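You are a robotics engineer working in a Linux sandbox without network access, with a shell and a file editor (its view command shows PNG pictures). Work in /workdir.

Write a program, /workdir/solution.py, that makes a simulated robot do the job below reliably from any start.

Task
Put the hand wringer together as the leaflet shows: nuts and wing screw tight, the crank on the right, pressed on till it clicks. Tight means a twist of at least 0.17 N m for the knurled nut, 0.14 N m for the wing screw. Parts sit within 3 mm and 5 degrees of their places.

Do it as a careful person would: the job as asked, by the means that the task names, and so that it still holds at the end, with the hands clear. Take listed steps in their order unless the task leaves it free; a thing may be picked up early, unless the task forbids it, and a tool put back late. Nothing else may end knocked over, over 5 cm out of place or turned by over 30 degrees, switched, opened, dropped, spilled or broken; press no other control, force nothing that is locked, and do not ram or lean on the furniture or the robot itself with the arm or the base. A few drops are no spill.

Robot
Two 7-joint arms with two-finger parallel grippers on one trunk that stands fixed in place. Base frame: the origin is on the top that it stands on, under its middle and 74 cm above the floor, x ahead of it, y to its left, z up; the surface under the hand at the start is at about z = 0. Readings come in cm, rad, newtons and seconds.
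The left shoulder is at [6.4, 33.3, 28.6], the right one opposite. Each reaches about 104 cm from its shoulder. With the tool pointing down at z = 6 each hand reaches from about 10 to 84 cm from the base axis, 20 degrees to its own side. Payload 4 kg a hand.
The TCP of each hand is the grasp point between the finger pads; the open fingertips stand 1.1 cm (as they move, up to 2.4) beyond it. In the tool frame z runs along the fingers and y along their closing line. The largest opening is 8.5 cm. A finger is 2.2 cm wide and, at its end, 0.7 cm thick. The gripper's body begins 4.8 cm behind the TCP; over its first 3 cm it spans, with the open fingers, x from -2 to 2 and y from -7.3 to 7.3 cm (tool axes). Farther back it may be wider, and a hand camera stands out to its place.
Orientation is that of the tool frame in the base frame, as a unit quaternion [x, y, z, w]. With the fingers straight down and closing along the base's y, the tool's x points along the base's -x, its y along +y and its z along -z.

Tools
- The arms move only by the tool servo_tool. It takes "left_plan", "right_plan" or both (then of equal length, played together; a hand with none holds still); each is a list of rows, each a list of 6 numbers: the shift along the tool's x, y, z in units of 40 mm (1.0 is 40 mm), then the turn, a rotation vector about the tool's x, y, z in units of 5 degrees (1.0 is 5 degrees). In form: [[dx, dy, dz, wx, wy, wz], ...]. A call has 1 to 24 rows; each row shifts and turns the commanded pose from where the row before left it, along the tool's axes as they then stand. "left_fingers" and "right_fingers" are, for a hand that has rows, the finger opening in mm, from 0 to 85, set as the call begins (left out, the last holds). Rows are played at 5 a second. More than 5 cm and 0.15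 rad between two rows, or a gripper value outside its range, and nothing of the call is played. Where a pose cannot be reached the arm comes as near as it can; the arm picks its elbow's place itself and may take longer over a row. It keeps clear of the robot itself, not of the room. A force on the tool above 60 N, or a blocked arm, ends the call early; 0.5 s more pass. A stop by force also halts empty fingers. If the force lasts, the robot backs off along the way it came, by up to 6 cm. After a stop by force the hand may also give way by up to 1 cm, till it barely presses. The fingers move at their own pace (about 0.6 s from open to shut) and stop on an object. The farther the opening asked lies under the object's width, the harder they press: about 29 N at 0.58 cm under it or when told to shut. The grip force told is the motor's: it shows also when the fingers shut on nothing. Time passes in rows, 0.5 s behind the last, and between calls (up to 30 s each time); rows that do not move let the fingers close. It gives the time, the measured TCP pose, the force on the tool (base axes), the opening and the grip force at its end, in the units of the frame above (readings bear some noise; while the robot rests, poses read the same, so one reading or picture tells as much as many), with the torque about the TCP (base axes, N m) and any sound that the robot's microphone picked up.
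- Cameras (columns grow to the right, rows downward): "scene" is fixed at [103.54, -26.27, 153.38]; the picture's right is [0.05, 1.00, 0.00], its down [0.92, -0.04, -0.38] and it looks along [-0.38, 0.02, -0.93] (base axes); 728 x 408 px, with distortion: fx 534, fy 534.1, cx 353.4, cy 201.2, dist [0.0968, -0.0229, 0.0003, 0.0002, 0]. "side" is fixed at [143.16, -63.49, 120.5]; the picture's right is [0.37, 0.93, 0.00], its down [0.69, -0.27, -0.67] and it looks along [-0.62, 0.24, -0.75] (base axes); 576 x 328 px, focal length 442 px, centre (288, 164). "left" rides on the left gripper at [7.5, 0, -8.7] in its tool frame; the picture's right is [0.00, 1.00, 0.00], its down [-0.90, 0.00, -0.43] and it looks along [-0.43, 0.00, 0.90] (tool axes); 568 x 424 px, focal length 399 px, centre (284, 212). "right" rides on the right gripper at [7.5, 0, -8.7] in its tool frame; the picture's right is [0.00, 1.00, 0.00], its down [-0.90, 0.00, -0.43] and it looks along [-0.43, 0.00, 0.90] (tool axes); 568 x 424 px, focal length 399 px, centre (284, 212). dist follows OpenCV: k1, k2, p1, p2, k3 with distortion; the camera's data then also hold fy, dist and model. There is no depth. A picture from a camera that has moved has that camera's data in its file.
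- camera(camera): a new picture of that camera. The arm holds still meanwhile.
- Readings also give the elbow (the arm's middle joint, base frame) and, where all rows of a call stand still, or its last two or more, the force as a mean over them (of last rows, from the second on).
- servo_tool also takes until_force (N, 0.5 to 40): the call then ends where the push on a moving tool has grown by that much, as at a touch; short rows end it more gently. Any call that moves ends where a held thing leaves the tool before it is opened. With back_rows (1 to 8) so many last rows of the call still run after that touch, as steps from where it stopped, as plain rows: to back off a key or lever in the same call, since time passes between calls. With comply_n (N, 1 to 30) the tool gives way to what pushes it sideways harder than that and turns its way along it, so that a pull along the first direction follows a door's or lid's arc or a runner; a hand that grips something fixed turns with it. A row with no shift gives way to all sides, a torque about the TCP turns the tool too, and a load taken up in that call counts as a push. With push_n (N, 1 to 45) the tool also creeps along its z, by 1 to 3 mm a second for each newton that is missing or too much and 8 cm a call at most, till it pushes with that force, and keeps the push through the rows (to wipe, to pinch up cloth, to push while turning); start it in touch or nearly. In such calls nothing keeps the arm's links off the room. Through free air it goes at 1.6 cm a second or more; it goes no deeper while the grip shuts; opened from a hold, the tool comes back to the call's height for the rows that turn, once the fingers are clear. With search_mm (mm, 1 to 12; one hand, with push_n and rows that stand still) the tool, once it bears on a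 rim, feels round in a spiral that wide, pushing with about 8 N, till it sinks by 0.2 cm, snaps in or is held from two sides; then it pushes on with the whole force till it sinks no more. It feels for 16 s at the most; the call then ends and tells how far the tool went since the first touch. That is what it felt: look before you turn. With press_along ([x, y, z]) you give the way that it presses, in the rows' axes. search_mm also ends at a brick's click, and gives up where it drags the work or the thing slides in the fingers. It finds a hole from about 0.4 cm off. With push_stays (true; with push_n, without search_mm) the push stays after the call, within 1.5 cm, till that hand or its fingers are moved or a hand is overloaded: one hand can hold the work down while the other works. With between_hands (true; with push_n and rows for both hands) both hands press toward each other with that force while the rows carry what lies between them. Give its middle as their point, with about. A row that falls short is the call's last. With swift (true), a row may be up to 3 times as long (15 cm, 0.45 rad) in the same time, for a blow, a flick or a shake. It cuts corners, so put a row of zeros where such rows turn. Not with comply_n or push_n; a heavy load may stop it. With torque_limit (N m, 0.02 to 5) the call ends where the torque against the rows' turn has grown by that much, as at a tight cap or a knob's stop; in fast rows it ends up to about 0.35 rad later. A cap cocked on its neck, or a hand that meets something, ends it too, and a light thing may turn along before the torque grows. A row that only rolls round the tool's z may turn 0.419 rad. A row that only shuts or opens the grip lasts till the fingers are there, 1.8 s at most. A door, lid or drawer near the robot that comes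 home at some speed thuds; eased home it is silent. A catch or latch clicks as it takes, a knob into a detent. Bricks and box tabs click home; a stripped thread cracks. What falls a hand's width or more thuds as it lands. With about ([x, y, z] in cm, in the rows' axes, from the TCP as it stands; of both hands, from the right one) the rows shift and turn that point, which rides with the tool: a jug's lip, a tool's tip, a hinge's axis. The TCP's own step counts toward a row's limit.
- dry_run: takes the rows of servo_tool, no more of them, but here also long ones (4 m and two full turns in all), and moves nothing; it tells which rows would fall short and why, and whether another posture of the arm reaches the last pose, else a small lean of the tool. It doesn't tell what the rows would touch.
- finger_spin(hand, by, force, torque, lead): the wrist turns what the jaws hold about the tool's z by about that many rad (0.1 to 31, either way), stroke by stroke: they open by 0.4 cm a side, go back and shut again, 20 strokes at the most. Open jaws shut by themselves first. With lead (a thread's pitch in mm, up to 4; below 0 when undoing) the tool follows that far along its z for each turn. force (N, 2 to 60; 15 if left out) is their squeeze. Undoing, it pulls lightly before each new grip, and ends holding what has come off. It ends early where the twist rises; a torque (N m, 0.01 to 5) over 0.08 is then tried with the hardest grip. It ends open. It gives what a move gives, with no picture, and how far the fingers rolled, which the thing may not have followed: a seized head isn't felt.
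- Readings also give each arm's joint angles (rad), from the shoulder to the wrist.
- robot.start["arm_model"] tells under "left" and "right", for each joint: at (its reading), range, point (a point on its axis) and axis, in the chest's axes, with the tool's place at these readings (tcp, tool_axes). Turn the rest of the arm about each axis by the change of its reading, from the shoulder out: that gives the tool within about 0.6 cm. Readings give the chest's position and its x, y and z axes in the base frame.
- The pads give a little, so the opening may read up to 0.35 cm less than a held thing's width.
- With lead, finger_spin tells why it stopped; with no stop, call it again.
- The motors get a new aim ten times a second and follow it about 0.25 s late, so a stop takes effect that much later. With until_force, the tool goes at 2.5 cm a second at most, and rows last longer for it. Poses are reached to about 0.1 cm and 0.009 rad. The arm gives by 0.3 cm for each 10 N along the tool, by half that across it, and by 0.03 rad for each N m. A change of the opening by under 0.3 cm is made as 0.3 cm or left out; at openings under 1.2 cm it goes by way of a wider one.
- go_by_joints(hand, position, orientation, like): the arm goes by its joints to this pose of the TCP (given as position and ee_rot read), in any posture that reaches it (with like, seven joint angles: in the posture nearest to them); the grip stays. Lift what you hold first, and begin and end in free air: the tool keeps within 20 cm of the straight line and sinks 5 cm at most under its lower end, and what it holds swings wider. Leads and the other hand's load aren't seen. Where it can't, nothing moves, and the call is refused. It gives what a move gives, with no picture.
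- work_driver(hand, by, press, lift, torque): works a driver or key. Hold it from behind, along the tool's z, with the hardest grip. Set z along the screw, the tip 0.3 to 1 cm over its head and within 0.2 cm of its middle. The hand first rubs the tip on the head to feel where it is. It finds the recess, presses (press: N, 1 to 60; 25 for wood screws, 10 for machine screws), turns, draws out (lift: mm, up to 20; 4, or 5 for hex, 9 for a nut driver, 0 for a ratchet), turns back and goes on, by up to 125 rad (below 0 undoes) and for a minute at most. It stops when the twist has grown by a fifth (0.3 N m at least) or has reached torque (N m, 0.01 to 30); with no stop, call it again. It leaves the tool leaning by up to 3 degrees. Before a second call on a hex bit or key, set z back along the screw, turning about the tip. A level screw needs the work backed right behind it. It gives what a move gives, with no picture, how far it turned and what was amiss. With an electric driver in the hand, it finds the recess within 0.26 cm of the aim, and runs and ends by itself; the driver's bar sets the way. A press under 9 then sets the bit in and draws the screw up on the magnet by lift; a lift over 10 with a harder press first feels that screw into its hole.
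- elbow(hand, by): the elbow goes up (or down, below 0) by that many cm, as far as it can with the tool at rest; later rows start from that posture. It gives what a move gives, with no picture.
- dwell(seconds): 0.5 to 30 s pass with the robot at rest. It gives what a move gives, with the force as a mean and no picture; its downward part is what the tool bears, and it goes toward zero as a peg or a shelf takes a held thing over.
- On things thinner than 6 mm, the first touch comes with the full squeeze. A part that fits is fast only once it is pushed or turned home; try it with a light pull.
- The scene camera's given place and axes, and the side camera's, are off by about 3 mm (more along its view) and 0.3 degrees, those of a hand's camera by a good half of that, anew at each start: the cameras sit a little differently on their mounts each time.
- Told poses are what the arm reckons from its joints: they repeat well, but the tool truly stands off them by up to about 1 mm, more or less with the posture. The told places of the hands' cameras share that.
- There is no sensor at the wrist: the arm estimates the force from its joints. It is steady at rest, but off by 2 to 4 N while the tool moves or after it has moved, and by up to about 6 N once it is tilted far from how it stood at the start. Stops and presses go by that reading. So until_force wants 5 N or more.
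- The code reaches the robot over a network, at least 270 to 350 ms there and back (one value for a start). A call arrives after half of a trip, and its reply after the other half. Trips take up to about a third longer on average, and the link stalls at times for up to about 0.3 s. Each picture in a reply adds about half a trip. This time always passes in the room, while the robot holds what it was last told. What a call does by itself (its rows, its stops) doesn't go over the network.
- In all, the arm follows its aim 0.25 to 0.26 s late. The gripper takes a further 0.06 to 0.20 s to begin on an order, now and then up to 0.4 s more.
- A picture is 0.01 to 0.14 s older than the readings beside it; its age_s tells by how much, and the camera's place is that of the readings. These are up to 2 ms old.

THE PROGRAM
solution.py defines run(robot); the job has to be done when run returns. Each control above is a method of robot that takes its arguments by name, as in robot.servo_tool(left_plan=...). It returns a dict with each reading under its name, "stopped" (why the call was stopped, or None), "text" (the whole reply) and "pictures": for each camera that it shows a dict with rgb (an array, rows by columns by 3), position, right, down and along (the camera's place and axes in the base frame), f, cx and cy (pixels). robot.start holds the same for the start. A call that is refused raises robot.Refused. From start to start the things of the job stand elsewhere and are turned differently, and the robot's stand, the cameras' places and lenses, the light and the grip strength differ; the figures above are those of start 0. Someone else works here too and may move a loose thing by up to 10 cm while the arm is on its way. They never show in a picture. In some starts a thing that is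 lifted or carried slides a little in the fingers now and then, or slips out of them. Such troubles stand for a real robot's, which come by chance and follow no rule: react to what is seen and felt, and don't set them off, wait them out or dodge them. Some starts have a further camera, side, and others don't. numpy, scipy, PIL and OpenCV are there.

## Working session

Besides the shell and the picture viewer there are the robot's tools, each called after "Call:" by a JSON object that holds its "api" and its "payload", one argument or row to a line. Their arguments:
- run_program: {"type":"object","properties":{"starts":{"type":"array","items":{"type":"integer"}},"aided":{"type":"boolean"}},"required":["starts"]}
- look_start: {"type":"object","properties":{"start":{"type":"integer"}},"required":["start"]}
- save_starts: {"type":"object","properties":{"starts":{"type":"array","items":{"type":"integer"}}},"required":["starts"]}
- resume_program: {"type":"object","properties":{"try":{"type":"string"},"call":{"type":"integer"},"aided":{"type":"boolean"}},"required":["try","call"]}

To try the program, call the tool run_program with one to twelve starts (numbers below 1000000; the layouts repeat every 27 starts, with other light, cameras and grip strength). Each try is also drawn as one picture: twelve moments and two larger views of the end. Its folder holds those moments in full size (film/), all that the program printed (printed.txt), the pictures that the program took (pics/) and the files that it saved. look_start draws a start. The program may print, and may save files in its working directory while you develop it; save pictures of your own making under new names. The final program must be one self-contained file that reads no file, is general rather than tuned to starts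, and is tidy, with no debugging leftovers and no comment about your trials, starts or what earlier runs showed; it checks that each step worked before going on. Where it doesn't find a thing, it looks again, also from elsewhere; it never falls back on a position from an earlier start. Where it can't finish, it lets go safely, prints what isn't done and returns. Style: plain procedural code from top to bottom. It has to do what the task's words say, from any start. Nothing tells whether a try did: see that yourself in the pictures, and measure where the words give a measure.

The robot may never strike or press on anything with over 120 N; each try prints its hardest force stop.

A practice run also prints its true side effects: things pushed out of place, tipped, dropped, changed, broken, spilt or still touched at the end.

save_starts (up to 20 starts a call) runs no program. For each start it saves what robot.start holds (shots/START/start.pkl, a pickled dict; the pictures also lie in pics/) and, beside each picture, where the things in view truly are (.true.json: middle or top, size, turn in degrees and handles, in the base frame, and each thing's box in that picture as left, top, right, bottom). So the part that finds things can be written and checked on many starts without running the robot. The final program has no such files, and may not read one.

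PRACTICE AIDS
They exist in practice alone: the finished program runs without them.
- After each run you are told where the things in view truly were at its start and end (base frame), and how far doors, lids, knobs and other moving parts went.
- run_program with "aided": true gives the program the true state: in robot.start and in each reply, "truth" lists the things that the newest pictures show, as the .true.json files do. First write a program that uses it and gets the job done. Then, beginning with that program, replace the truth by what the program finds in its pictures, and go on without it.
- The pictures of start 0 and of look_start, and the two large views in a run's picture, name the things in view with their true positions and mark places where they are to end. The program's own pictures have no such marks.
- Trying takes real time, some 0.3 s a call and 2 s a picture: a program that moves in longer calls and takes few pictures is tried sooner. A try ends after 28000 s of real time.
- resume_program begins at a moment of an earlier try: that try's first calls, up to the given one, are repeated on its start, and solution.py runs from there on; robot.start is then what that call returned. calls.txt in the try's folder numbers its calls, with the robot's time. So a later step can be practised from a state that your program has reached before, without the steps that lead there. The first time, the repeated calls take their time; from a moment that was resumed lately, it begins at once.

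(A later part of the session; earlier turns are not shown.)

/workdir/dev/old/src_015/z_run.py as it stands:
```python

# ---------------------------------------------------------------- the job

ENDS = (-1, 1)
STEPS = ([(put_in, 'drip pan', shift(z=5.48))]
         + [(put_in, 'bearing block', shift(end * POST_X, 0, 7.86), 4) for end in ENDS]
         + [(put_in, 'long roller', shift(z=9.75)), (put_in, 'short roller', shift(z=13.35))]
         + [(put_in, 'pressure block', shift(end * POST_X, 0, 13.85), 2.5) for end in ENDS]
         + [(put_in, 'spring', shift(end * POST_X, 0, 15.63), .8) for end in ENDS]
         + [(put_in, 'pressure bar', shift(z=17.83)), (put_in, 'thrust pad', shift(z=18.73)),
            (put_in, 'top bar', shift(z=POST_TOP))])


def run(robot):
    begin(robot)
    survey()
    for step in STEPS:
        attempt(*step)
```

```bash
cd /workdir; cat src/g_handling.py src/h_fitting.py src/z_run.py
```

```text
# ---------------------------------------------------------------- picking up and putting down

def rest(hand, rows=3, **options):
    return play(hand, [tool(hand)] * rows, **options)


def ease(hand, T, way=UP):
    """Comes to a pose closely, from just short of it: the arm does not follow the very shortest moves."""
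    return play(hand, straight(tool(hand), pose(.5 * way) @ T, 2) + [pose(.25 * way) @ T, T])


def feel(hand, T, force=7, step=.45):
    """Moves to the pose, or till the hand meets something. Returns how far short it stopped."""
    short = np.inf
    for _ in range(4):
        play(hand, straight(tool(hand), T, step), until_force=force)
        before, short = short, apart(tool(hand), T)[0]
        if short < .25 or short > before - .15:
            break
    return short


def withdraw(hand, by=5):
    """Draws the hand back, upward or along its fingers, whichever leaves it more room."""
    others, ends = obstacles(hand), (shift(z=by) @ tool(hand), tool(hand) @ shift(z=-by))
    rooms = [sum(clearance(T, width(hand), others, enough=.3) for T in straight(tool(hand), end, by / 5.5)) for end in ends]
    move(hand, ends[np.argmax(rooms)], 1.2)


def in_hand(hand, views, tool_pose):
    """Refits the held thing, which counts as having slid only if that fits clearly better. Returns its support."""
    follow_load(hand)
    thing = W.held[hand]
    form, others, pivot = thing.sort.form, bodies(thing), tool_pose @ shift(z=tips_of(thing.width) - .6)
    slack = (.07, 0, .06 if len(views) > 1 else .015, 0, 1. if form.radius > 3.6 else .15, 0)
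    best = fit(form, tool_pose @ thing.grip, views, slack, others, .25, pivot)
    score = steady = support(form, best, views, others)[0]
    for x, z, angle in [(0, 0, 0)] + list(itertools.product((-.5, .5), (0, .6), (-30 / form.radius, 30 / form.radius))):
        T = pivot @ shift(x, 0, z) @ turn(y=angle) @ inv(pivot) @ tool_pose @ thing.grip
        for reach in (.6, .25):
            T = fit(form, T, views, (.3, 0, .3, 0, 5, 0), others, reach, pivot)
        slid = support(form, T, views, others)[0]
        if slid > max(score, steady + .14 / len(views)):
            best, score = T, slid
        if score > .68:
            break
    log('  in hand', len(views), steady, score, steps_of(inv(pivot) @ best @ inv(thing.grip) @ inv(tool_pose) @ pivot).round(2)[[0, 2, 4]])
    thing.grip = inv(tool_pose) @ best
    thing.T = tool(hand) @ thing.grip
    return score


def pick(plan):
    """Takes a thing up in the planned hold. False if the hand cannot get there."""
    thing, hand, hold = plan.thing, plan.hand, plan.hold
    park(other_hand(hand))
    hover = shift(z=6) @ thing.T @ hold.T
    if not travel(hand, hover, OPEN if thing.sort.form.radius > 5 else min(OPEN, hold.width + 3.5), [thing.T @ hold.T]):
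        return False
    if not check_round(thing, picture(hand)):
        raise Mishap(f'something has been moved near the {thing.name}')
    goal = thing.T @ hold.T
    opening = jaw_room(goal, hold.width, body_of(thing), obstacles(hand, thing), .2)
    if not opening:
        W.missed.append((hand, hover))
        return False
    over = apply(thing.T, thing.sort.form.corners)[:, 2].max() + 1 - apply(goal, (0, 0, 2.4))[2]
    move(hand, shift(z=np.clip(over, 2.5, 5.5)) @ goal, 2, opening=opening)
    if feel(hand, goal) > .3:
        raise Mishap(f'the fingers met something over the {thing.name}')
    rest(hand, opening=max(hold.width - .7, 0))
    if abs(width(hand) - hold.width + .1) > .4:
        rest(hand, opening=opening)
        thing.astray = True
        raise Mishap(f'the fingers did not close on the {thing.name}')
    rise = max(4, backing(thing.sort, thing.T, UP, bodies(thing), .25, 12) + 1.5)
    thing.grip = twist(steps_of(inv(tool(hand)) @ goal) * (1, 0, 1, 0, 1, 0)) @ inv(hold.T)
    thing.width, W.held[hand] = hold.width, thing
    if feel(hand, shift(z=rise) @ goal, 20) > 1:
        let_go(hand)
        thing.astray = True
        raise Mishap(f'the {thing.name} does not come up')
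    return True


def let_go(hand, wider=.8):
    thing, W.held[hand] = W.held[hand], None
    thing.grip = None
    rest(hand, opening=thing.width + wider)


def put_down(hand, targets=()):
    """Sets the held thing on the table: at one of the targets, or else wherever there is room."""
    thing = W.held[hand]
    park(other_hand(hand))
    for target in itertools.chain(targets, (T for place in places(thing, thing.sort.rests) for T in place.poses)):
        goal = target @ inv(thing.grip)
        if (effort(hand, goal, 3 * UP) < np.inf and passes(goal, UP, (.2, 2), thing.width + 1.2, obstacles(hand), .1)
                and travel(hand, shift(z=3) @ goal, beyond=[goal])):
            break
    else:
        raise Stuck(f'there is no room to put the {thing.name} down')
    in_hand(hand, [picture(hand)], tool(hand))
    goal = target @ inv(thing.grip)
    move(hand, shift(z=1.2) @ goal, 1.5)
    short = feel(hand, shift(z=-.3) @ goal, 5, .2)
    log('  put down', _loc(target), short)
    let_go(hand, 1.2)
    thing.T, thing.astray = target, short > .8
    withdraw(hand, 6)
    if thing.astray:
        raise Mishap(f'the {thing.name} has come down on something')


def fetch(name, goal):
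    """Takes up a part of that name so that it can go to the goal, after setting it down elsewhere if need be."""
    for _ in range(25):
        things = [thing for thing in loose() if thing.name == name]
        plan = next(itertools.chain(*[plans(thing, thing.T, goal) for thing in things],
                                    *[relays(thing, goal) for thing in things], *map(clearings, things)), None)
        if not plan:
            break
        log('plan' if plan.goal is goal else 'relay', plan.thing.name, plan.hand, plan.hold.cost, _loc(plan.thing.T @ plan.hold.T))
        if pick(plan):
            if plan.goal is goal:
                return plan
            put_down(plan.hand, [plan.target])
    raise Stuck(f'the {name} cannot be taken up')


# ---------------------------------------------------------------- putting parts in

def on_frame(camera):
    """A picture whose camera's place is corrected by how it shows the frame."""
    view = picture(camera)
    seen = W.frame.T
    for reach in (.5, .2):
        seen = fit(FRAME, seen, [view], (.12, .12, .12, .15, .15, .15), bodies(W.frame), reach, view.T)
    view.offset = W.frame.T @ inv(seen)
    log('  on frame', camera, np.round(support(FRAME, seen, [view], bodies(W.frame)), 2), steps_of(inv(W.frame.T @ shift(z=15)) @ seen @ shift(z=15)).round(2))
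    view.T = view.offset @ view.T
    view.bodies = [(form, view.offset @ T) for form, T in view.bodies]
    return view


def backing(sort, T, way, others, room, most=16):
    """How far back along the way a part has to go from this pose before it has that much room for good."""
    return next((back for back in np.arange(most, 0, -.2) if gap((sort.form, pose(way * back) @ T), others, room) < room), 0)


def carry(hand, goal, end):
    """Brings the held part to the goal: low over the table to the frame's side, up, and slowly across."""
    thing, others = W.held[hand], obstacles(hand)
    load, start = (thing.sort.form, thing.grip), tool(hand)[:3, 3] - goal[:3, 3]
    sink = max(0, apply(goal @ thing.grip, thing.sort.form.corners)[:, 2].min() - 5.5)
    room = clearance(goal, width(hand), others, load) - .1
    sides = [(W.frame.T @ turn(z=angle))[:3, 0] * distance for angle in range(0, 360, 45) for distance in range(7, 26, 3)]
    for side in sorted(sides, key=lambda side: np.linalg.norm(side) + .3 * np.linalg.norm((start - side)[:2])):
        high, low = pose(side) @ goal, pose(side - sink * UP) @ goal
        if (reaches(hand, low) and reaches(hand, high)
                and all(clearance(T, width(hand), others, load, 1.5) >= 1.5 for T in straight(high, low)[::-1])
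                and all(clearance(T, width(hand), others, load) >= min(.8, room + .15 * apart(T, goal)[0])
                        for T in straight(high, goal, 1))
                and travel(hand, low, beyond=[high, goal, end])):
            move(hand, high, 2.8)
            if thing.sort.form.radius > 8:
                target = goal @ thing.grip
                in_hand(hand, [picture(hand)], tool(hand))
                goal = target @ inv(thing.grip)
            if feel(hand, goal, 9) < .5:
                return True
            move(hand, high, 1.5)
            return False
    return travel(hand, goal, beyond=[end])


def watch(hand, seat, back):
    """Brings the other hand's camera to where it sees the held part and its seat. Returns the cameras that do."""
    thing, form = W.held[hand], W.held[hand].sort.form
    points = form.inner[np.abs(form.inner[:, 0]) >= .6 * form.high[0]] if form.radius > 8 else form.inner[:24]
    points = np.r_[apply(seat, points), apply(pose(back) @ seat, points)]
    swept = [hand_at(thing.width + 1, pose(by) @ seat @ inv(thing.grip)) for by in (0 * UP, 6 * UP)]
    if look(other_hand(hand), points, 26 + 1.1 * form.radius, [thing], (45, 58), [apply(tool(hand), CAMERA[:3, 3])], swept):
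        return [hand, other_hand(hand)]
    return [hand]


def take_aim(hand, seat, cameras):
    """Looks at the held part and the frame together. Returns the tool's pose that brings the part to its seat."""
    thing, views = W.held[hand], [on_frame(camera) for camera in cameras]
    if in_hand(hand, views, views[0].offset @ tool(hand)) < .35:
        raise Mishap(f'the {thing.name} lies askew in the fingers')
    return inv(views[0].offset) @ seat @ inv(thing.grip)


def guide_in(name, seat, drop=0., axis=2, turns=None):
    """Fetches a part, brings it into its seat along that axis of its own, and lets go of it at most drop cm short.

    Returns the part and the cameras that have it in view."""
    sort, way = KINDS[name], seat[:3, axis]
    built = [body_of(thing) for thing in W.things if thing.fixed]
    entry = backing(sort, seat, way, built, .3) + .6
    hover = max(entry, backing(sort, seat, way, built, .9) + .3, (PIN_TOP + 1 - seat[2, 3]) * way[2])
    plan = fetch(name, Record(poses=alike(sort, seat, turns), way=way, hover=hover, drop=drop, seat=True))
    thing, hand, seat = plan.thing, plan.hand, plan.target
    goal = seat @ inv(thing.grip)
    if not carry(hand, pose(hover * way) @ goal, pose(drop * way) @ goal):
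        W.missed.append((hand, pose(hover * way) @ goal))
        raise Mishap(f'there is no way to carry the {name} in this hold')
    cameras = watch(hand, seat, entry * way)
    log('  entry', entry, 'hover', hover, cameras)
    for x, y in ((0, 0), (0, 0), (.12, 0), (-.12, 0), (0, .12), (0, -.12)):
        for back in (hover, entry, entry, entry):
            goal = take_aim(hand, pose(np.delete(W.frame.T[:3, :3], axis, 1) @ (x, y)) @ seat, cameras)
            error = steps_of(inv(tool(hand) @ thing.grip) @ pose(back * way) @ goal @ thing.grip)
            off = np.linalg.norm(np.delete(error[:3], axis)) + np.radians(np.linalg.norm(error[3:])) * min(sort.form.radius, 6)
            log('  error', error.round(2), off)
            if off > .12:
                ease(hand, pose(back * way) @ goal, way)
            elif back == entry:
                break
            if back > entry and feel(hand, pose(entry * way) @ goal) > .3:
                break
        stop = next((back for back in np.arange(0, drop + .5, .15)
                     if passes(goal, way, [back], thing.width + .8, standing_obstacles(thing), .1)), None)
        short = np.inf if stop is None else feel(hand, pose((stop - .15) * way) @ goal, 7, .3)
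        log('  stop', stop, 'short', short)
        if short < .38:
            let_go(hand)
            thing.T = seat
            withdraw(hand)
            return thing, cameras
        move(hand, pose(hover * way) @ goal, 1)
    raise Mishap(f'the {name} does not go in')


def sits(thing, seat, cameras, way=UP):
    """Whether a part shows in its seat, to these cameras as they stand or from better places."""
    form, others, eyes = thing.sort.form, bodies(thing), []
    seat = min(alike(thing.sort, seat), key=lambda T: apart(T, thing.T)[1])
    views = [on_frame(camera) for camera in cameras]
    for _ in range(3):
        T = fit(form, seat, views, (.08, .08, .06, .5, .5, .7), others, .25)
        score, in_view = support(form, T, views, others)
        short = max(support(form, pose(back * way) @ T, views, others)[0] for back in (.5, .8, 1.2))
        log('  sits', thing.name, score, in_view, 'short', short, _loc(T))
        _truth([thing.name])
        if in_view > .4 and score > max(.5, short + .08):
            thing.T = T
            return True
        if not look('right', apply(seat, form.inner), 17 + 1.5 * form.radius, [thing], (0, 20, 40, 55), eyes):
            break
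        views.append(on_frame('right'))
        eyes.append(views[-1].T[:3, 3])
    return False


def lying_at(name, seat, depth=.25):
    """The loose part of that name that is in the seat already, or up to depth short of it; if there is one."""
    for thing in loose():
        steps = [steps_of(inv(T) @ thing.T) for T in alike(thing.sort, seat, 24 if depth > .25 else None)]
        if thing.name == name and any(np.hypot(*step[:2]) < .35 and -.25 < step[2] < depth and np.linalg.norm(step[3:]) < 9
                                      for step in steps):
            return thing
    return None


def confirm(thing, seat, cameras=(), way=UP):
    if not sits(thing, seat, cameras, way):
        thing.astray = True
        raise Mishap(f'the {thing.name} does not sit in its place')


def put_in(name, seat, drop=0., on='frame'):
    """Lowers a part into its seat, which is given in the axes of the part that it goes on."""
    seat = next(thing for thing in W.things if thing.name == on).T @ seat
    thing = lying_at(name, seat)
    if not thing:
        thing, cameras = guide_in(name, seat, drop)
        confirm(thing, seat, cameras)
    thing.fixed = True


# ---------------------------------------------------------------- threads

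def come_over(thing, T, opening, rolls):
    """Lowers an open hand round a part that stands on its thread, fingertips to the origin of T. Returns the hand."""
    options = [(effort(hand, goal, 6 * UP), hand, roll) for hand in HANDS for roll in rolls
               for goal in [T @ turn(z=roll) @ DOWN @ shift(z=-tips_of(opening - 1.2))]]
    for cost, hand, roll in sorted(options):
        goal = T @ turn(z=roll) @ DOWN @ shift(z=-tips_of(opening - 1.2))
        if cost < np.inf:
            park(other_hand(hand))
            if travel(hand, shift(z=6) @ goal, opening, [goal]):
                goal = inv(on_frame(hand).offset) @ goal
                ease(hand, shift(z=4.5) @ goal)
                if feel(hand, goal) < .3:
                    return hand
                thing.astray = True
                raise Mishap(f'the fingers met something over the {thing.name}')
    raise Stuck(f'the {thing.name} cannot be reached from above')


def spin(hand, angle, torque):
    """Turns what is between the fingers clockwise. True if the twist rose to the torque."""
    return 'rose to the torque' in call('finger_spin', hand=hand, by=np.radians(angle), torque=torque, lead=1.2)['text']


def screw_nut(end):
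    seat = W.frame.T @ shift(end * POST_X, end * STUD_Y, POST_TOP + 1.18)
    thing = lying_at('knurled nut', seat, 1.)
    if not thing:
        thing, cameras = guide_in('knurled nut', shift(z=.67) @ seat)
        confirm(thing, shift(z=.67) @ seat, cameras)
    hand = come_over(thing, shift(z=.5) @ seat, 3.7, range(0, 360, 30))
    tight = any(spin(hand, 1700, .26) for _ in range(5))
    withdraw(hand)
    confirm(thing, seat, [hand])
    if not tight:
        raise Mishap('a nut does not get tight')
    thing.fixed = True


def roll(hand, angle, rate=20, **options):
    rows = int(abs(angle) / rate) + 1
    return not call('servo_tool', **{hand + '_plan': [[0, 0, 0, 0, 0, angle / rows / 5]] * rows}, **options)['stopped']


def screw_wings():
    seat = W.frame.T @ shift(z=22.5)
    thing = lying_at('wing screw', seat, 3.)
    if not thing:
        thing, cameras = guide_in('wing screw', shift(z=2.4) @ seat, turns=24)
        confirm(thing, thing.T, cameras)
    seat = seat @ turn(z=bearing_of((inv(seat) @ thing.T)[:3, 0]))
    hand = come_over(thing, shift(z=.8) @ seat, 5.4, ACROSS)
    for _ in range(70):
        rest(hand, opening=3.44)
        if not roll(hand, to_polar(hand, tool(hand))[5] + 100, 12, torque_limit=.1) and spin(hand, 30, .22):
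            break
        rest(hand, opening=5.4)
        roll(hand, -180)
    else:
        raise Stuck('the wing screw does not get tight')
    thing.T = seat @ turn(z=bearing_of((inv(seat) @ tool(hand))[:3, 1]))
    withdraw(hand)
    confirm(thing, thing.T, [hand])
    thing.fixed = True


# ---------------------------------------------------------------- the boards and the crank

def press(thing, point, way, forces):
    """Presses on a point of a thing with the shut fingertips, against the way, harder and harder. True at a click."""
    tips, options = np.concatenate(mirrored([finger(0, .68, tips_of(0))], 'y')), []
    for side, lean, angle in itertools.product(range(0, 360, 15), (15, 30, 45, 60), (0, 180)):
        T = turn(z=side) @ turn(y=lean) @ turn(z=angle) @ DOWN
        if T[:3, 2] @ way < -.6:
            depths = apply(T, tips) @ way
            T = pose(point - apply(T, tips)[depths < depths.min() + .05].mean(0)) @ T
            options += [(effort(hand, T, 2 * way) + 4 * abs(T[:3, 1] @ way), hand, T) for hand in HANDS]
    for cost, hand, T in sorted(options, key=lambda option: option[0]):
        if cost < np.inf and passes(T, way, (-.6, 0, 2), 0, standing_obstacles(thing), .5):
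            park(other_hand(hand))
            if travel(hand, pose(2 * way) @ T, 0, [T]):
                break
    else:
        raise Stuck(f'the {thing.name} cannot be reached for pressing')
    T = inv(on_frame(hand).offset) @ T
    ease(hand, pose(1.5 * way) @ T, way)
    feel(hand, pose(-1.5 * way) @ T, 5, .3)
    clicked = False
    for force in forces:
        clicked = clicked or 'click' in call('servo_tool', **{hand + '_plan': [[0] * 6] * 10}, push_n=force,
                                             press_along=(-way @ tool(hand)[:3, :3]).tolist())['text']
    move(hand, pose(2 * way) @ T, 1)
    return clicked


def lay_board(side):
    """The hand would meet the bars, so the board comes leaning outward, and levels as it slides down its pins."""
    seat = W.frame.T @ shift(0, side * PIN_Y, 10.14)
    thing = lying_at('feed board', seat)
    if not thing:
        thing, cameras = guide_in('feed board', shift(z=PIN_TOP - 10.14) @ seat @ turn(x=-side * BOARD_LEAN) @ shift(z=-.4))
        if not sits(thing, seat, cameras):
            press(thing, apply(thing.T, (0, 0, 1.1)), UP, [8])
            confirm(thing, seat)
    thing.fixed = True


def press_crank():
    seat = W.frame.T @ shift(15., 0, 9.75) @ turn(x=-90)
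    way = seat[:3, 0]
    thing, cameras = guide_in('crank', pose(.7 * way) @ seat @ turn(x=-16), axis=0)
    if not press(thing, apply(thing.T, (2.61, 0, 0)), way, (15, 25, 35, 45)):
        raise Stuck('the crank does not click')
    confirm(thing, seat, (), way)
    thing.fixed = True


BOARD_LEAN = 21


# ---------------------------------------------------------------- the job

def regroup():
    """After a mishap: sets down what the hands still hold, draws them clear and finds what has gone astray."""
    for hand in HANDS:
        if W.held[hand]:
            put_down(hand)
        elif clearance(tool(hand), width(hand), bodies(), enough=2.5) < 2.5:
            withdraw(hand)
    for thing in W.things:
        if thing.astray:
            find_again(thing, [])


def attempt(step, *arguments):
    W.missed, trouble = [], None
    for _ in range(12):
        try:
            if trouble:
                regroup()
            return step(*arguments)
        except Mishap as mishap:
            log('MISHAP', mishap)
            trouble = mishap
    raise Stuck(trouble)


ENDS = (-1, 1)
STEPS = ([(put_in, 'drip pan', shift(z=5.48))]
         + [(put_in, 'bearing block', shift(end * POST_X, 0, 7.86), 4) for end in ENDS]
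         + [(put_in, 'long roller', shift(z=9.75)), (put_in, 'short roller', shift(z=13.35))]
         + [(put_in, 'pressure block', shift(end * POST_X, 0, 13.78), 2.5) for end in ENDS]
         + [(put_in, 'spring', shift(end * POST_X, 0, 15.56), .6) for end in ENDS]
         + [(put_in, 'pressure bar', shift(z=17.76)), (put_in, 'thrust pad', shift(z=.9), 0., 'pressure bar'),
            (put_in, 'top bar', shift(z=POST_TOP))]
         + [(screw_nut, end) for end in ENDS] + [(screw_wings,)] + [(lay_board, side) for side in ENDS] + [(press_crank,)])


def run(robot):
    begin(robot)
    survey()
    for step in STEPS:
        attempt(*step)
```

```bash
cd /workdir; cat dev/hook.py dev/x_a.py dev/build.sh dev/ls.sh dev/lg.sh dev/fk.sh dev/show.py dev/dv.py; ls runs; nproc; free -g
```

```text
# ======== dev hook
import sys, os, time, pickle
sys.path.insert(0, '/workdir/dev')
import dv as _dv
_me = sys.modules.get(__name__) or Record(**globals())
_log = open('log.txt', 'w', buffering=1)
_n = [0]
_t0 = time.time()
def log(*a):
    print(*[round(float(x), 2) if isinstance(x, (float, np.floating)) else x for x in a], file=_log)
def _loc(T):
    return _dv.fmt(inv(W.frame.T) @ T) if W.frame is not None and W.frame.T is not None else _dv.fmt(T)
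class _Spy:
    def __init__(s, robot): s._r = robot
    def __getattr__(s, k):
        f = getattr(s._r, k)
        if k in ('start', 'Refused'): return f
        def g(**a):
            _n[0] += 1
            short = {x: (len(y) if x.endswith('_plan') else y) for x, y in a.items() if x not in ('position', 'orientation', 'like')}
            try: r = f(**a)
            except s._r.Refused as e:
                log(f'#{_n[0]} {k} {short} REFUSED {e}'); raise
            extra = ' | '.join(l for l in r['text'].split('\n') if not l.startswith(('clock', 'left_', 'right_', 'chest')) and 'joints allow' not in l)
            h = a.get('hand') or ('left' if 'left_plan' in a else 'right' if 'right_plan' in a else None)
            if k == "camera": pass
            elif k == "dry_run":
                if 'fall short' in r['text']: log(f'#{_n[0]} dry {extra[:330]}')
            elif h:
                T = pose(r[h + '_position'], Rotation.from_quat(r[h + '_ee_rot']).as_matrix())
                log(f"#{_n[0]} {r['clock']} {k} {short} {_loc(T)} F{r[h + '_ft_force']} w{r[h + '_width']} g{r[h + '_finger_force']} {extra}")
            else: log(f'#{_n[0]} {k} {short} [{time.time() - _t0:.0f}s] {extra if k != "camera" else ""}')
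            return r
        return g
_begin = begin
def begin(robot):
    _begin(_Spy(robot))
_picture = picture
def picture(camera):
    v = _picture(camera); v.n = _n[0]; print(f'p{v.n}', end='', file=_log)
    shot = W.reply['pictures'][camera]
    _truth()
    pickle.dump(dict(reply={k: x for k, x in W.reply.items() if k != 'pictures'}, shot={k: x for k, x in shot.items() if k != 'rgb'}, state=_state(), camera=camera), open(f'v{v.n:03d}.pkl', 'wb'))
    return v
def _state():
    return dict(n=_n[0], shoulder=W.shoulder, mount=W.mount, model=W.model, lens=W.lens,
                extra={k: x for k, x in vars(W).items() if k not in ('robot', 'reply', 'shoulder', 'mount', 'model', 'lens', 'things', 'held', 'frame')},
                things=[{k: x for k, x in vars(t).items() if k != 'sort'} for t in W.things],
                held={h: next((i for i, t in enumerate(W.things) if t is W.held[h]), None) for h in HANDS})
def _restore(robot, path):
    s = pickle.load(open(path, 'rb')); s = s.get('state', s)
    W.robot, W.reply = _Spy(robot), robot.start; _n[0] = s['n']
    for k in ('shoulder', 'mount', 'model', 'lens'): setattr(W, k, s[k])
    for k, x in s['extra'].items(): setattr(W, k, x)
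    W.things = [Record(sort=KINDS[t['name']], **t) for t in s['things']]
    W.held = {h: None if i is None else W.things[i] for h, i in s['held'].items()}
    W.frame = next(t for t in W.things if t.name == 'frame')

_NAMES = {'coil spring': 'spring', 'hand crank': 'crank'}
def _truth(names=None):
    """logs truth minus belief for held things (frame axes)"""
    if not W.reply.get('truth') or W.frame is None or W.frame.T is None: return
    for thing in W.things:
        if thing.T is not None and (thing.grip is not None or names and thing.name in names):
            same = [t for t in W.reply['truth'] if _NAMES.get(t['name'], t['name']) == thing.name]
            if same:
                t = min(same, key=lambda t: np.linalg.norm(np.array(t['centre']) - middle_of(thing)))
                d = W.frame.T[:3, :3].T @ (np.array(t['centre']) - middle_of(thing))
                log(' TRUE', thing.name, apply(inv(W.frame.T), t['centre']).round(2), 'off', d.round(2), 'tilt', t['tilt'], 'yaw', t['yaw'])
def _main(robot):
    import json
    cfg = json.load(open('/workdir/dev/cfg.json'))
    if robot.start['clock'] > 0:
        _restore(robot, f"/workdir/runs/{cfg['resume']}")
    else:
        begin(robot)
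        survey()
        W.step = 0
    while W.step < min(len(STEPS), cfg.get('until', 99)):
        pickle.dump(_state(), open(f's{W.step}.pkl', 'wb'))
        log('=====', W.step, *STEPS[W.step][1:2], 'call', _n[0], 'clock', W.reply['clock'], f'cpu {time.process_time():.0f} wall {time.time() - _t0:.0f}')
        attempt(*STEPS[W.step])
        W.step += 1
    pickle.dump(_state(), open(f's{W.step}.pkl', 'wb'))
    log('===== end', W.step, 'call', _n[0])
def run(robot):
    import traceback
    try: _main(robot)
    except Exception as e:
        log('CRASH', ''.join(traceback.format_exc().splitlines(True)[-9:])); print(getattr(W, 'step', None), repr(e)[:100])
#!/bin/bash
cd /workdir
cat src/[a-z]_*.py > dev/w.py
if [ "$1" = final ]; then cp dev/w.py solution.py; else cat dev/w.py dev/hook.py ${1:+dev/$1.py} > solution.py; fi
#!/bin/bash
# ls.sh RUN FROM TO : short summary
/workdir/dev/lg.sh $1 $2 ${3:-99} | grep -v "on frame\|check\|^ entry\|until_force.*stopped in row [0-9]* (.....\? hand): FORCE" | sed -E 's/^(p[0-9]+)+//; s/ yaw.*//; s/pressure |knurled | block//; s/stops so far[^|]*//; s/hardest press[^|]*//' | awk '/TRUE/{t=$0; next} /in hand/{h=$0; if($4!=$5)print; next} / error/{e=e" "$NF; next} /stop /{print $0, "err" e, t; e=""; t=""; next} {print}' | sed -E 's/ +/ /g' | cut -c1-${K:-150}
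#!/bin/bash
# lg.sh RUNPREFIX FROM_STEP [TO_STEP] : compact log;  V=1 shows servo calls
f=/workdir/runs/$1/log.txt
awk -v a="$2" -v b="${3:-99}" '/===== /{s=($2=="end")?$3:$2} s>=a && s<=b && s!=""' $f | { if [ -z "$V" ]; then grep -vE '^(p[0-9]+)*#[0-9]+ [0-9.]+ servo_tool.* g[0-9.]+ $'; else cat; fi; } | sed -E "s/servo_tool //; s/'//g; s/_plan//; s/; the commanded pose now.*//; s/the force on the tool changed by as much as was asked/FORCE/; s/ +/ /g; s/\[ /[/g" | cut -c1-${C:-200}
#!/bin/bash
cd /workdir/dev; export OMP_NUM_THREADS=1 OPENBLAS_NUM_THREADS=1
a=();b=();i=0; for s in ${@:-$(seq 0 26)}; do if ((i++%2)); then b+=($s); else a+=($s); fi; done
(timeout 570 python3 fake.py ${a[@]} > /tmp/a.txt 2>&1 &  timeout 570 python3 fake.py ${b[@]} >/tmp/b.txt 2>&1; wait); cat /tmp/a.txt /tmp/b.txt | sed "s/'//g; s/ block//g; s/pics [0-9]* //" | tr "\n" "|"
from dv import *
import w
from w import *
# show.py RUN scale n n n : views with the state's bodies
run=[r for r in glob.glob('/workdir/runs/*') if os.path.basename(r).startswith(sys.argv[1])][0];sc=float(sys.argv[2]);out=[]
raw='raw' in sys.argv
for n in [int(a) for a in sys.argv[3:] if a.isdigit()]:
    v=loadview(w,run,n)
    im=overlay(w,v,[] if raw else bodies(),sc);cv2.putText(im,str(n),(5,20),0,.7,(0,255,255),2);out.append(im)
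montage(out,min(len(out),3 if sc<1.3 else 2),'/workdir/v/a.png')
import sys; sys.path.insert(0,'/workdir/dev')
import numpy as np, cv2, pickle, glob, time, os
from montage import montage
np.set_printoptions(precision=2,suppress=True,linewidth=190)
def overlay(w,view,items,scale=2,others=(),labels=None):
    im=cv2.resize(np.clip(view.image[:,:,::-1],0,255).astype(np.uint8),None,fx=scale,fy=scale,interpolation=cv2.INTER_CUBIC)
    for k,(sh,T) in enumerate(items):
        idx=w.outline(view,sh,T,[o for o in list(items)+list(others) if o[1] is not T])
        uv=w.project(view,w.apply(T,sh.points[idx]))
        for u in uv:
            cv2.circle(im,tuple(((u+.5)*scale*8-4).astype(int)),7,(255,0,255),-1,cv2.LINE_AA,3)
        if labels and len(uv): cv2.putText(im,labels[k],tuple((uv.mean(0)*scale).astype(int)),0,.45,(255,0,0),1)
    return im
def fmt(T):
    from scipy.spatial.transform import Rotation as R
    return f"{T[:3,3]} {R.from_matrix(T[:3,:3]).as_euler('xyz',degrees=True)}"
import json
def loadshot(path):
    d=json.load(open(path.replace('.png','.json')))
    d={k:(np.array(v,float) if isinstance(v,list) else v) for k,v in d.items()}
    d['rgb']=cv2.imread(path)[:,:,::-1].copy()
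    return d
def loadview(w,run,n):
    """view n of a run; sets the program's state to that moment"""
    run=glob.glob(f'/workdir/runs/{run:03d}_*')[0] if isinstance(run,int) else run
    p=pickle.load(open(f'{run}/v{n:03d}.pkl','rb'));s=p['state'];W=w.W
    for k in ('shoulder','mount','model','lens'): setattr(W,k,s[k])
    for k,x in s['extra'].items(): setattr(W,k,x)
    W.things=[w.Record(sort=w.KINDS[t['name']],**t) for t in s['things']]
    W.held={h:None if i is None else W.things[i] for h,i in s['held'].items()}
    W.frame=next((t for t in W.things if t.name=='frame'),None)
    W.reply=p['reply'];shot=dict(p['shot'])
    cands=[f for f in sorted(glob.glob(f"{run}/pics/*_{p['camera']}.json")) if np.allclose(json.load(open(f))['position'],shot['position'],atol=1e-6)]
    order=[m for m in views_of(run) if m<=n and (lambda q:q['camera']==p['camera'] and np.allclose(q['shot']['position'],shot['position'],atol=1e-6))(pickle.load(open(f'{run}/v{m:03d}.pkl','rb')))] if len(cands)>1 else [n]
    cands=[c for c in cands if '/000_' not in c] or cands
    shot['rgb']=cv2.imread(cands[min(len(order),len(cands))-1].replace('.json','.png'))[:,:,::-1].copy()
    old=W.robot;W.robot=w.Record(camera=lambda camera:dict(pictures={camera:shot}))
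    v=w.picture(p['camera']);W.robot=old;v.n=n
    return v
def views_of(run):
    run=glob.glob(f'/workdir/runs/{run:03d}_*')[0] if isinstance(run,int) else run
    return sorted(int(os.path.basename(f)[1:-4]) for f in glob.glob(f'{run}/v[0-9]*.pkl'))
003_start0
004_start0
005_start0
006_start0
007_start0
008_start3
009_start3
010_start14
010_start2
010_start20
010_start6
010_start8
010_start9
011_start2
012_start2
012_start20
012_start9
013_start2
013_start20
013_start9
014_start9
015_start2
015_start20
015_start4
015_start9
016_start20
017_start11
017_start3
017_start7
018_start1
018_start10
018_start12
018_start2
018_start20
018_start4
018_start5
018_start6
018_start8
018_start9
2
               total        used        free      shared  buff/cache   available
Mem:               3           0           3           0           0           3
Swap:              0           0           0
```

```bash
cd /workdir; cat dev/fake.py dev/fake_more.py; cat dev/truth.py
```

```text
"""kinematic stand-in: checks plans on the layouts. usage: fake.py start... (V=1 for log)"""
from dv import *
import w,truth,traceback,collections
from w import *
V=os.environ.get('V')
w.log=(lambda *a:print(*a)) if V else (lambda *a:notes.append(a) if a[0] in('relay','MISHAP','note') else 0)
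w._loc=lambda T:fmt(inv(W.frame.T)@T)
WIDTH={}
class Fake:
    Refused=ValueError
    def __init__(s):
        s.T={h:from_polar(h,PARKED[h]) for h in HANDS};s.w={h:8.53 for h in HANDS};s.clock=0;s.pics=0
    def reply(s,stopped=None):
        r=dict(stopped=stopped,text='',clock=round(s.clock))
        for h in HANDS:
            T=s.T[h];line=apply(T,(0,0,-WRIST))-W.shoulder[h];L=min(np.linalg.norm(line),73.4);line=unit(line)
            c=(UPPER_ARM**2+L*L-FOREARM**2)/(2*UPPER_ARM*L);up=unit((0,0,1)-line*line[2])
            r.update({h+'_position':T[:3,3].tolist(),h+'_ee_rot':Rotation.from_matrix(T[:3,:3]).as_quat(),h+'_width':s.w[h],h+'_elbow':W.shoulder[h]+UPPER_ARM*(line*c+up*np.sqrt(max(0,1-c*c))),h+'_ft_force':[0,0,0],h+'_moment':[0,0,0]})
        return r
    def servo_tool(s,**a):
        h='left' if 'left_plan' in a else 'right';rows=a[h+'_plan'];assert 0<len(rows)<=24
        for r in rows:
            r=np.array(r)*(4,4,4,5,5,5)
            assert np.linalg.norm(r[:3])<=5 and (np.linalg.norm(r[3:])<=8.59 or np.linalg.norm(r[3:5])<.01 and abs(r[5])<24),r
            s.T[h]=s.T[h]@twist(r)
        if h+'_fingers' in a:
            f=a[h+'_fingers']/10;s.w[h]=(f+.7 if f else .58) if f<s.w[h] and len(rows)<=4 and not np.abs(rows).max()>1e-6 else f
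        s.clock+=len(rows)*.2+1
        return {**s.reply('torque' if 'torque_limit' in a else None),'text':'click'}
    def finger_spin(s,**a):
        s.w[a['hand']]+=1.2;return {**s.reply(),'text':'rose to the torque'}
    def dry_run(s,**a):
        h='left' if 'left_plan' in a else 'right';T=s.T[h];ok=True
        for r in a[h+'_plan']:
            T=T@twist(np.array(r)*(4,4,4,5,5,5));L=np.linalg.norm(apply(T,(0,0,-WRIST))-W.shoulder[h]);ok&=25<L<73.2
        return dict(text='' if ok else 'fall short')
def picture(c):
    W.robot.pics+=1
    return Record(camera=c,T=tool(c)@CAMERA if c in HANDS else None,offset=np.eye(4),bodies=[])
w.picture=w.on_frame=picture
w.check_round=lambda *a:True
w.fit=lambda form,T,*a,**k:T
w.support=lambda *a,**k:(1.,1.)
def _sits(thing,seat,*a):
    thing.T=seat;return True
w.sits=_sits
w._truth=lambda *a:0
exec(open('/workdir/dev/fake_more.py').read()) if os.path.exists('/workdir/dev/fake_more.py') else 0
ref=pickle.load(open('/workdir/runs/012_start2/s0.pkl','rb'))
LAY=pickle.load(open('/workdir/dev/layouts.pkl','rb'))
for st in map(int,sys.argv[1:]):
    notes=[];t0=time.time()
    for k in ('shoulder','mount','model','lens'): setattr(W,k,ref[k])
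    W.missed=[];W.things=[];W.held={h:None for h in HANDS}
    for name,T in LAY[st]: add_thing(name,T.copy())
    W.frame=W.things[0];W.robot=Fake();W.reply=W.robot.reply()
    try:
        for i,step in enumerate(STEPS):
            w.log('=====',i,step[1:2]);attempt(*step)
        res='ok'
    except Exception as e:
        res=f'step {i} '+(repr(e) if isinstance(e,Stuck) else repr(e)[:90]+str(traceback.extract_tb(e.__traceback__)[-1][1:3]))
    print(st,res,f'sim {W.robot.clock:.0f} pics {W.robot.pics} cpu {time.time()-t0:.0f}',[' '.join(map(str,n[:2])).replace('relay ','r:')[:30] for n in notes],flush=True)
_travel=w.travel
def travel(hand,goal,opening=None,beyond=()):
    r=_travel(hand,goal,opening,beyond)
    if not r and os.environ.get('D'):
        held=W.held[hand];load=held and (held.sort.form,held.grip);o=obstacles(hand)
        print('   travel fails',hand,w._loc(tool(hand)),'->',w._loc(goal),'polar',to_polar(hand,tool(hand)),to_polar(hand,goal),'room',[round(clearance(T,width(hand),o,load,3),2) for T in (tool(hand),goal)],'routes',next(routes(hand,goal,width(hand)),None) is not None,reaches(hand,goal))
    return r
w.travel=travel
import json,glob,numpy as np,pickle
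def things(s):
    out=[]
    for f in sorted(glob.glob(f'/workdir/shots/{s}/pics/*.true.json')):
        for t in json.load(open(f))['things']:
            if not any(o['name']==t['name'] and np.allclose(o.get('centre',o.get('top')),t.get('centre',t.get('top')),atol=.2) for o in out): out.append(t)
    return out
```

```bash
cd /workdir; for s in 20 8; do echo "--- $s"; dev/lg.sh 018_start$s 1 2 | grep -v "^ check\|on frame" | cut -c1-190; done
```

```text
--- 20
===== 1 bearing block call 64 clock 146.1 cpu 37 wall 272
plan bearing block right 2.0 [20.55 10.42 6.58] [-179.92 24.07 -80.78]
p70 check pressure block 0.0 0.0 [0. 0. 0. 0. 0. 0.]
 entry 13.4 hover 15.9 [right, left]
p83 TRUE bearing block [-13.09 -0.08 26.57] off [-0.04 -0.05 0.01] tilt 0 yaw 135.0
p84 TRUE bearing block [-13.09 -0.08 26.57] off [-0.04 -0.05 0.01] tilt 0 yaw 135.0
 in hand 2 0.91 0.91 [-0.02 -0.04 0.58]
 error [0.08 0.01 0. 0.3 0.12 0.03] 0.1
p86 TRUE bearing block [-12.95 -0.08 24.07] off [0.01 0. -0.04] tilt 0 yaw 135.0
p87 TRUE bearing block [-13.02 -0.15 24.07] off [-0.06 -0.07 -0.04] tilt 0 yaw 135.0
 in hand 2 0.88 0.88 [-0.01 -0.05 -0.23]
 error [-0. 0.05 0. 0.04 0.21 -0.36] 0.07
 stop 4.05 short 0.08
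 sits bearing block 0.7 0.66 short 0.64 [-12.96 0.05 7.86] [-0.21 -0.12 -0.07]
 TRUE bearing block [-12.93 -0.06 10.67] off [0.07 -0.06 -0.01] tilt 0 yaw 135.0
 TRUE bearing block [9.56 12.96 2.81] off [0.08 -0.12 -0.02] tilt 0 yaw 164.0
 sits bearing block 0.71 0.75 short 0.67 [-12.95 0.05 7.87] [0.01 -0.17 -0.17]
 TRUE bearing block [-12.93 -0.06 10.67] off [0.07 -0.06 -0.01] tilt 0 yaw 135.0
 TRUE bearing block [9.56 12.96 2.81] off [0.08 -0.12 -0.02] tilt 0 yaw 164.0
 sits bearing block 0.74 0.75 short 0.68 [-12.95 0.03 7.89] [-0.01 -0.2 -0.08]
 TRUE bearing block [-12.93 -0.06 10.67] off [0.07 -0.06 -0.01] tilt 0 yaw 135.0
 TRUE bearing block [9.56 12.96 2.81] off [0.08 -0.12 -0.02] tilt 0 yaw 164.0
MISHAP the bearing block does not sit in its place
again bearing block 12 0.0 None
p107again bearing block 15 0.09 [-2.25 -10.16 -0.03] [0.06 -0.06 -0.18]
p119again bearing block 28 0.0 None
p148again bearing block 80 0.25 [52.15 -2.12 0.04] [0. 0.08 -135.03]
CRASH File "solution.py", line 1522, in attempt
 regroup()
 ~~~~~~~^^
 File "solution.py", line 1514, in regroup
 find_again(thing, [])
 ~~~~~~~~~~^^^^^^^^^^^
 File "solution.py", line 986, in find_again
 raise Stuck(fthe {thing.name} is nowhere to be seen)
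<run_path>.Stuck: the bearing block is nowhere to be seen

--- 8
===== 1 bearing block call 69 clock 159.3 cpu 40 wall 302
plan bearing block right 1.0 [29.51 7.66 6.7 ] [-179.89 12.13 -50.37]
p75 check pressure block 0.85 0.75 [-0.03 0.07 0. 0. 0. -0.13]
 entry 13.4 hover 15.9 [right, left]
p89 TRUE bearing block [-13.03 0.03 26.71] off [-0.05 0.02 0.11] tilt 0 yaw 135.0
p90 TRUE bearing block [-13.03 0.03 26.71] off [-0.05 0.02 0.11] tilt 0 yaw 135.0
 in hand 2 0.85 0.85 [-0.03 -0.13 -0.06]
 error [-0.02 -0.05 -0.1 0.01 0.15 0.11] 0.06
p92 TRUE bearing block [-13.03 0.03 24.01] off [0.01 0.04 -0.1 ] tilt 0 yaw 135.0
p93 TRUE bearing block [-13.03 0.03 24.01] off [0.01 0.04 -0.1 ] tilt 0 yaw 135.0
 in hand 2 0.86 0.86 [-0.02 0.05 -0.28]
 error [0.07 -0.08 0.05 -0.41 -0.39 0.14] 0.15
p95 TRUE bearing block [-12.96 -0.04 24.11] off [0.04 0.03 -0.02] tilt 1 yaw 135.0
p96 TRUE bearing block [-12.96 -0.04 24.11] off [0.04 0.03 -0.02] tilt 1 yaw 135.0
 in hand 2 0.88 0.88 [-0.01 0.01 0.2 ]
 error [0.01 0.05 0.01 0.32 0.04 -0.4 ] 0.09
 stop 3.9 short 0.08
 sits bearing block 0.75 0.67 short 0.69 [-13. 0.01 7.86] [0.13 -0.06 -0.07]
 TRUE bearing block [-12.96 0. 10.71] off [0.04 0. 0.03] tilt 0 yaw 135.0
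 TRUE bearing block [22.04 14.25 2.85] off [-0.01 -0.01 -0.01] tilt 0 yaw 136.0
 sits bearing block 0.73 0.71 short 0.69 [-12.99 0.05 7.87] [0.25 -0.08 -0.47]
 TRUE bearing block [-12.96 0. 10.71] off [0.04 0. 0.03] tilt 0 yaw 135.0
 TRUE bearing block [22.04 14.25 2.85] off [-0.01 -0.01 -0.01] tilt 0 yaw 136.0
 sits bearing block 0.75 0.75 short 0.69 [-12.99 0.01 7.88] [0.04 -0.11 -0.13]
 TRUE bearing block [-12.96 0. 10.71] off [0.04 0. 0.03] tilt 0 yaw 135.0
 TRUE bearing block [22.04 14.25 2.85] off [-0.01 -0.01 -0.01] tilt 0 yaw 136.0
MISHAP the bearing block does not sit in its place
again bearing block 12 0.0 None
p116again bearing block 15 0.09 [-2.24 -10.18 -0.02] [0.17 0.01 0.43]
p128again bearing block 28 0.0 None
p157again bearing block 80 0.19 [46.37 9.07 0.03] [-0.11 0.12 -128.61]
CRASH File "solution.py", line 1522, in attempt
 regroup()
 ~~~~~~~^^
 File "solution.py", line 1514, in regroup
 find_again(thing, [])
 ~~~~~~~~~~^^^^^^^^^^^
 File "solution.py", line 986, in find_again
 raise Stuck(fthe {thing.name} is nowhere to be seen)
<run_path>.Stuck: the bearing block is nowhere to be seen
```

```bash
cd /workdir; for s in 5; do echo "--- $s"; V=1 dev/lg.sh 018_start$s 1 2 | grep -v "on frame" | cut -c1-220 | head -80; done
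```

```text
--- 5
===== 1 bearing block call 65 clock 155.3 cpu 39 wall 302
relay bearing block left 0.0 [10.53 11.61 6.67] [-179.96 0.07 120.84]
#67 160.2 {right: 10} [-6.37 22.51 42.01] [-179.85 -0.23 -175.31] F[-0.3, -0.2, 1.5] w6.64 g0.0 
#69 166.2 {left: 24, left_fingers: 64.0} [10.51 11.63 12.98] [179.89 0.04 120.91] F[-1.2, 2.6, 2.5] w6.44 g0.0 
#70 167.3 {left: 1, left_fingers: 64.0} [10.55 11.6 12.68] [179.89 0.04 120.91] F[-0.5, 2.4, 2.8] w6.44 g0.1 
p71 check bearing block 0.96 0.78 [0.08 -0.03 0. 0. -0. 0.51]
 check bearing block 0.85 0.89 [0.08 0.03 -0. 0.01 -0.01 0.56]
#72 169.4 {left: 3, left_fingers: 43.0} [10.57 11.66 9.23] [179.98 -0.03 121.39] F[0.5, 1.7, 1.1] w4.31 g0.1 
#73 171.5 {left: 6, until_force: 7} [10.63 11.59 6.65] [179.98 -0.03 121.39] F[1.4, 0.5, 1.8] w4.31 g0.0 
#74 173.8 {left: 3, left_fingers: 22.0} [10.65 11.6 6.6 ] [-179.61 -0.06 121.39] F[0.9, -0.1, 0.5] w2.91 g18.2 
#75 176.7 {left: 10, until_force: 20} [10.58 11.67 10.77] [-179.99 0.38 121.39] F[0.9, 1.1, -0.6] w2.91 g18.4 
#77 183.2 {left: 24} [19.21 -16.72 33.9 ] [-179.94 0.28 -129.23] F[1.7, 1.0, 0.9] w2.91 g18.7 
#78 187.2 {left: 16} [23.04 -24.02 9.51] [-179.82 0.09 -90.29] F[1.2, 1.3, 0.2] w2.91 g18.6 
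p79 TRUE bearing block [23.08 -24.15 5.7 ] off [0.02 -0.09 -0. ] tilt 0 yaw -45.0
 in hand 1 0.94 0.94 [-0.04 -0. -0.16]
#80 189.3 {left: 3} [23.01 -23.99 7.76] [179.96 -0.44 -89.78] F[1.5, 1.7, 1.9] w2.91 g19.2 
#81 191.9 {left: 8, until_force: 5} [22.94 -23.98 6.63] [179.96 -0.44 -89.93] F[1.6, 1.5, 3.6] w2.91 g19.1 stopped in row 8 (left hand): FORCE
#82 193.5 {left: 2, until_force: 5} [22.95 -23.99 6.62] [179.8 -0.25 -90.29] F[1.7, 1.5, 3.6] w2.91 g17.8 stopped in row 2 (left hand): FORCE
 put down [23. -24. 0.] [0. 0. 180.] 0.29
#83 195.7 {left: 3, left_fingers: 41.0} [22.94 -24. 6.62] [179.8 -0.25 -90.29] F[1.8, 1.4, 3.2] w4.17 g0.1 
#84 197.8 {left: 6} [22.96 -23.96 12.63] [179.69 -0.2 -90.29] F[2.1, 0.7, -2.3] w4.17 g0.1 
plan bearing block right 0.0 [23. -24. 6.71] [-180. 0. -90.]
#86 201.3 {left: 11} [41.59 -44.68 38.1 ] [-179.62 0.19 -140.12] F[0.5, 0.5, 0.0] w4.17 g0.0 
#88 206.5 {right: 20, right_fingers: 64.0} [23.04 -23.93 12.57] [179.93 0.07 -89.93] F[0.4, -0.4, 0.2] w6.36 g0.0 
p89 check bearing block 0.99 0.78 [0.13 0.07 0. -0.01 -0. -0.25]
#90 208.6 {right: 3, right_fingers: 43.0} [22.91 -24.03 9.26] [179.93 0.07 -89.93] F[-0.6, 0.3, 1.3] w4.37 g0.2 
#91 210.6 {right: 6, until_force: 7} [22.79 -24.15 6.72] [179.82 0.12 -90.44] F[-0.1, 0.3, -0.4] w4.37 g0.0 
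#92 213.0 {right: 3, right_fingers: 22.0} [22.8 -24.15 6.82] [179.88 -0.03 -90.44] F[-0.4, 0.7, 2.2] w2.91 g18.8 
#93 215.6 {right: 9, until_force: 20} [22.83 -24.09 10.7 ] [179.88 -0.03 -90.4 ] F[0.0, 0.2, -0.9] w2.91 g18.8 
#95 218.7 {right: 24} [18.45 -36.19 10.71] [-179.76 -0.06 -90.3 ] F[-1.1, -1.0, 0.6] w2.21 g0.1 heard: thud, thud | stopped in row 8 (right hand): the held thing left the tool; the commanded pose is n
MISHAP the bearing block has slipped out of the fingers
again bearing block 12 0.0 None
#97 224.8 {right: 24} [-6.31 22.65 42. ] [-179.59 -0.26 -174.73] F[0.6, 1.0, 0.4] w2.21 g0.1 
#99 228.1 {left: 9, left_fingers: 85.0} [16.24 -36.68 26.98] [179.85 -0.09 -164.87] F[1.6, 1.7, -0.9] w8.51 g0.1 
p100again bearing block 15 0.03 [28.63 -31.51 0.01] [-0.03 -0.06 -74.43]
#102 232.0 {left: 9} [41.69 -44.71 38.06] [-179.82 -0.28 -140.01] F[1.5, -0.9, -0.2] w8.51 g0.0 
#104 237.1 {right: 18, right_fingers: 85.0} [5.65 -29.34 26.75] [179.99 0.28 -105.31] F[1.1, 0.9, 0.4] w8.51 g0.0 
p105#107 242.7 {right: 18} [-6.41 22.64 41.81] [-179.75 0.17 -174.84] F[0.5, 0.4, 0.5] w8.51 g0.0 
#109 248.0 {left: 20, left_fingers: 85.0} [7. -42.8 26.8] [179.88 0.11 75.06] F[0.6, 0.4, 1.8] w8.51 g0.1 
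p110#112 251.6 {left: 7, left_fingers: 85.0} [31.18 -42.81 27.03] [179.88 0.11 75.31] F[1.5, 1.2, 0.2] w8.51 g0.0 
p113#115 254.7 {left: 6, left_fingers: 85.0} [31.11 -24.74 26.92] [-179.79 0.02 74.58] F[2.4, 1.7, 1.1] w8.51 g0.0 
p116again bearing block 28 0.04 [27.27 -10.54 -0.02] [-0.08 -0.01 -16.14]
#118 261.3 {left: 20} [41.76 -44.75 38.05] [-179.72 -0.05 -139.2 ] F[0.4, -0.6, -0.3] w8.51 g0.0 
#120 264.7 {right: 9, right_fingers: 85.0} [-1.69 -1.6 26.87] [179.7 0.05 -135.08] F[-1.6, -0.7, -0.3] w8.51 g0.0 
p121#123 267.9 {right: 5, right_fingers: 85.0} [-0.66 7.78 26.89] [179.84 -0.27 -105.05] F[0.1, 0.6, 0.1] w8.51 g0.0 
p124#126 271.9 {right: 9, right_fingers: 85.0} [-30.59 3.73 26.85] [-179.99 -0.08 -105.05] F[-0.8, -0.4, 1.6] w8.51 g0.0 
p127#129 274.8 {right: 5, right_fingers: 85.0} [-30.56 -10.27 26.12] [-174.24 -19.31 -105.69] F[-0.7, 0.2, -0.6] w8.51 g0.0 
p130#132 278.9 {right: 10, right_fingers: 85.0} [0.63 -21.31 26.89] [179.67 0.1 -75.06] F[0.2, 0.1, 0.6] w8.51 g0.2 
p133#135 282.8 {right: 9, right_fingers: 85.0} [30.63 -21.23 26.99] [-179.79 -0.34 -75.22] F[-1.2, 0.0, -0.3] w8.51 g0.1 
p136#138 288.8 {right: 20} [-6.48 22.42 42.08] [-179.91 -0.38 -175.1 ] F[0.6, 1.1, 1.2] w8.51 g0.1 
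#140 294.2 {left: 20, left_fingers: 85.0} [32.81 2.41 27.02] [-179.79 0.02 74.47] F[1.4, 1.4, 1.6] w8.51 g0.1 
p141#143 297.2 {left: 5, left_fingers: 85.0} [32.54 13.53 26.99] [179.68 0.14 105.14] F[2.2, 3.0, 1.7] w8.51 g0.1 
p144#146 304.1 {left: 24, left_fingers: 85.0} [20.04 12.77 32.37] [-177.24 -2.02 -139.14] F[2.2, 1.8, 0.9] w8.51 g0.1 
#147 306.6 {left: 8, left_fingers: 85.0} [15.76 11.34 27. ] [-179.79 -0.11 -164.51] F[1.2, 0.4, 1.5] w8.51 g0.1 
p148again bearing block 80 0.13 [57.62 8.17 -0.05] [-0.05 -0.06 -54.01]
CRASH File "solution.py", line 1522, in attempt
 regroup()
 ~~~~~~~^^
 File "solution.py", line 1514, in regroup
 find_again(thing, [])
 ~~~~~~~~~~^^^^^^^^^^^
 File "solution.py", line 986, in find_again
 raise Stuck(fthe {thing.name} is nowhere to be seen)
<run_path>.Stuck: the bearing block is nowhere to be seen
```

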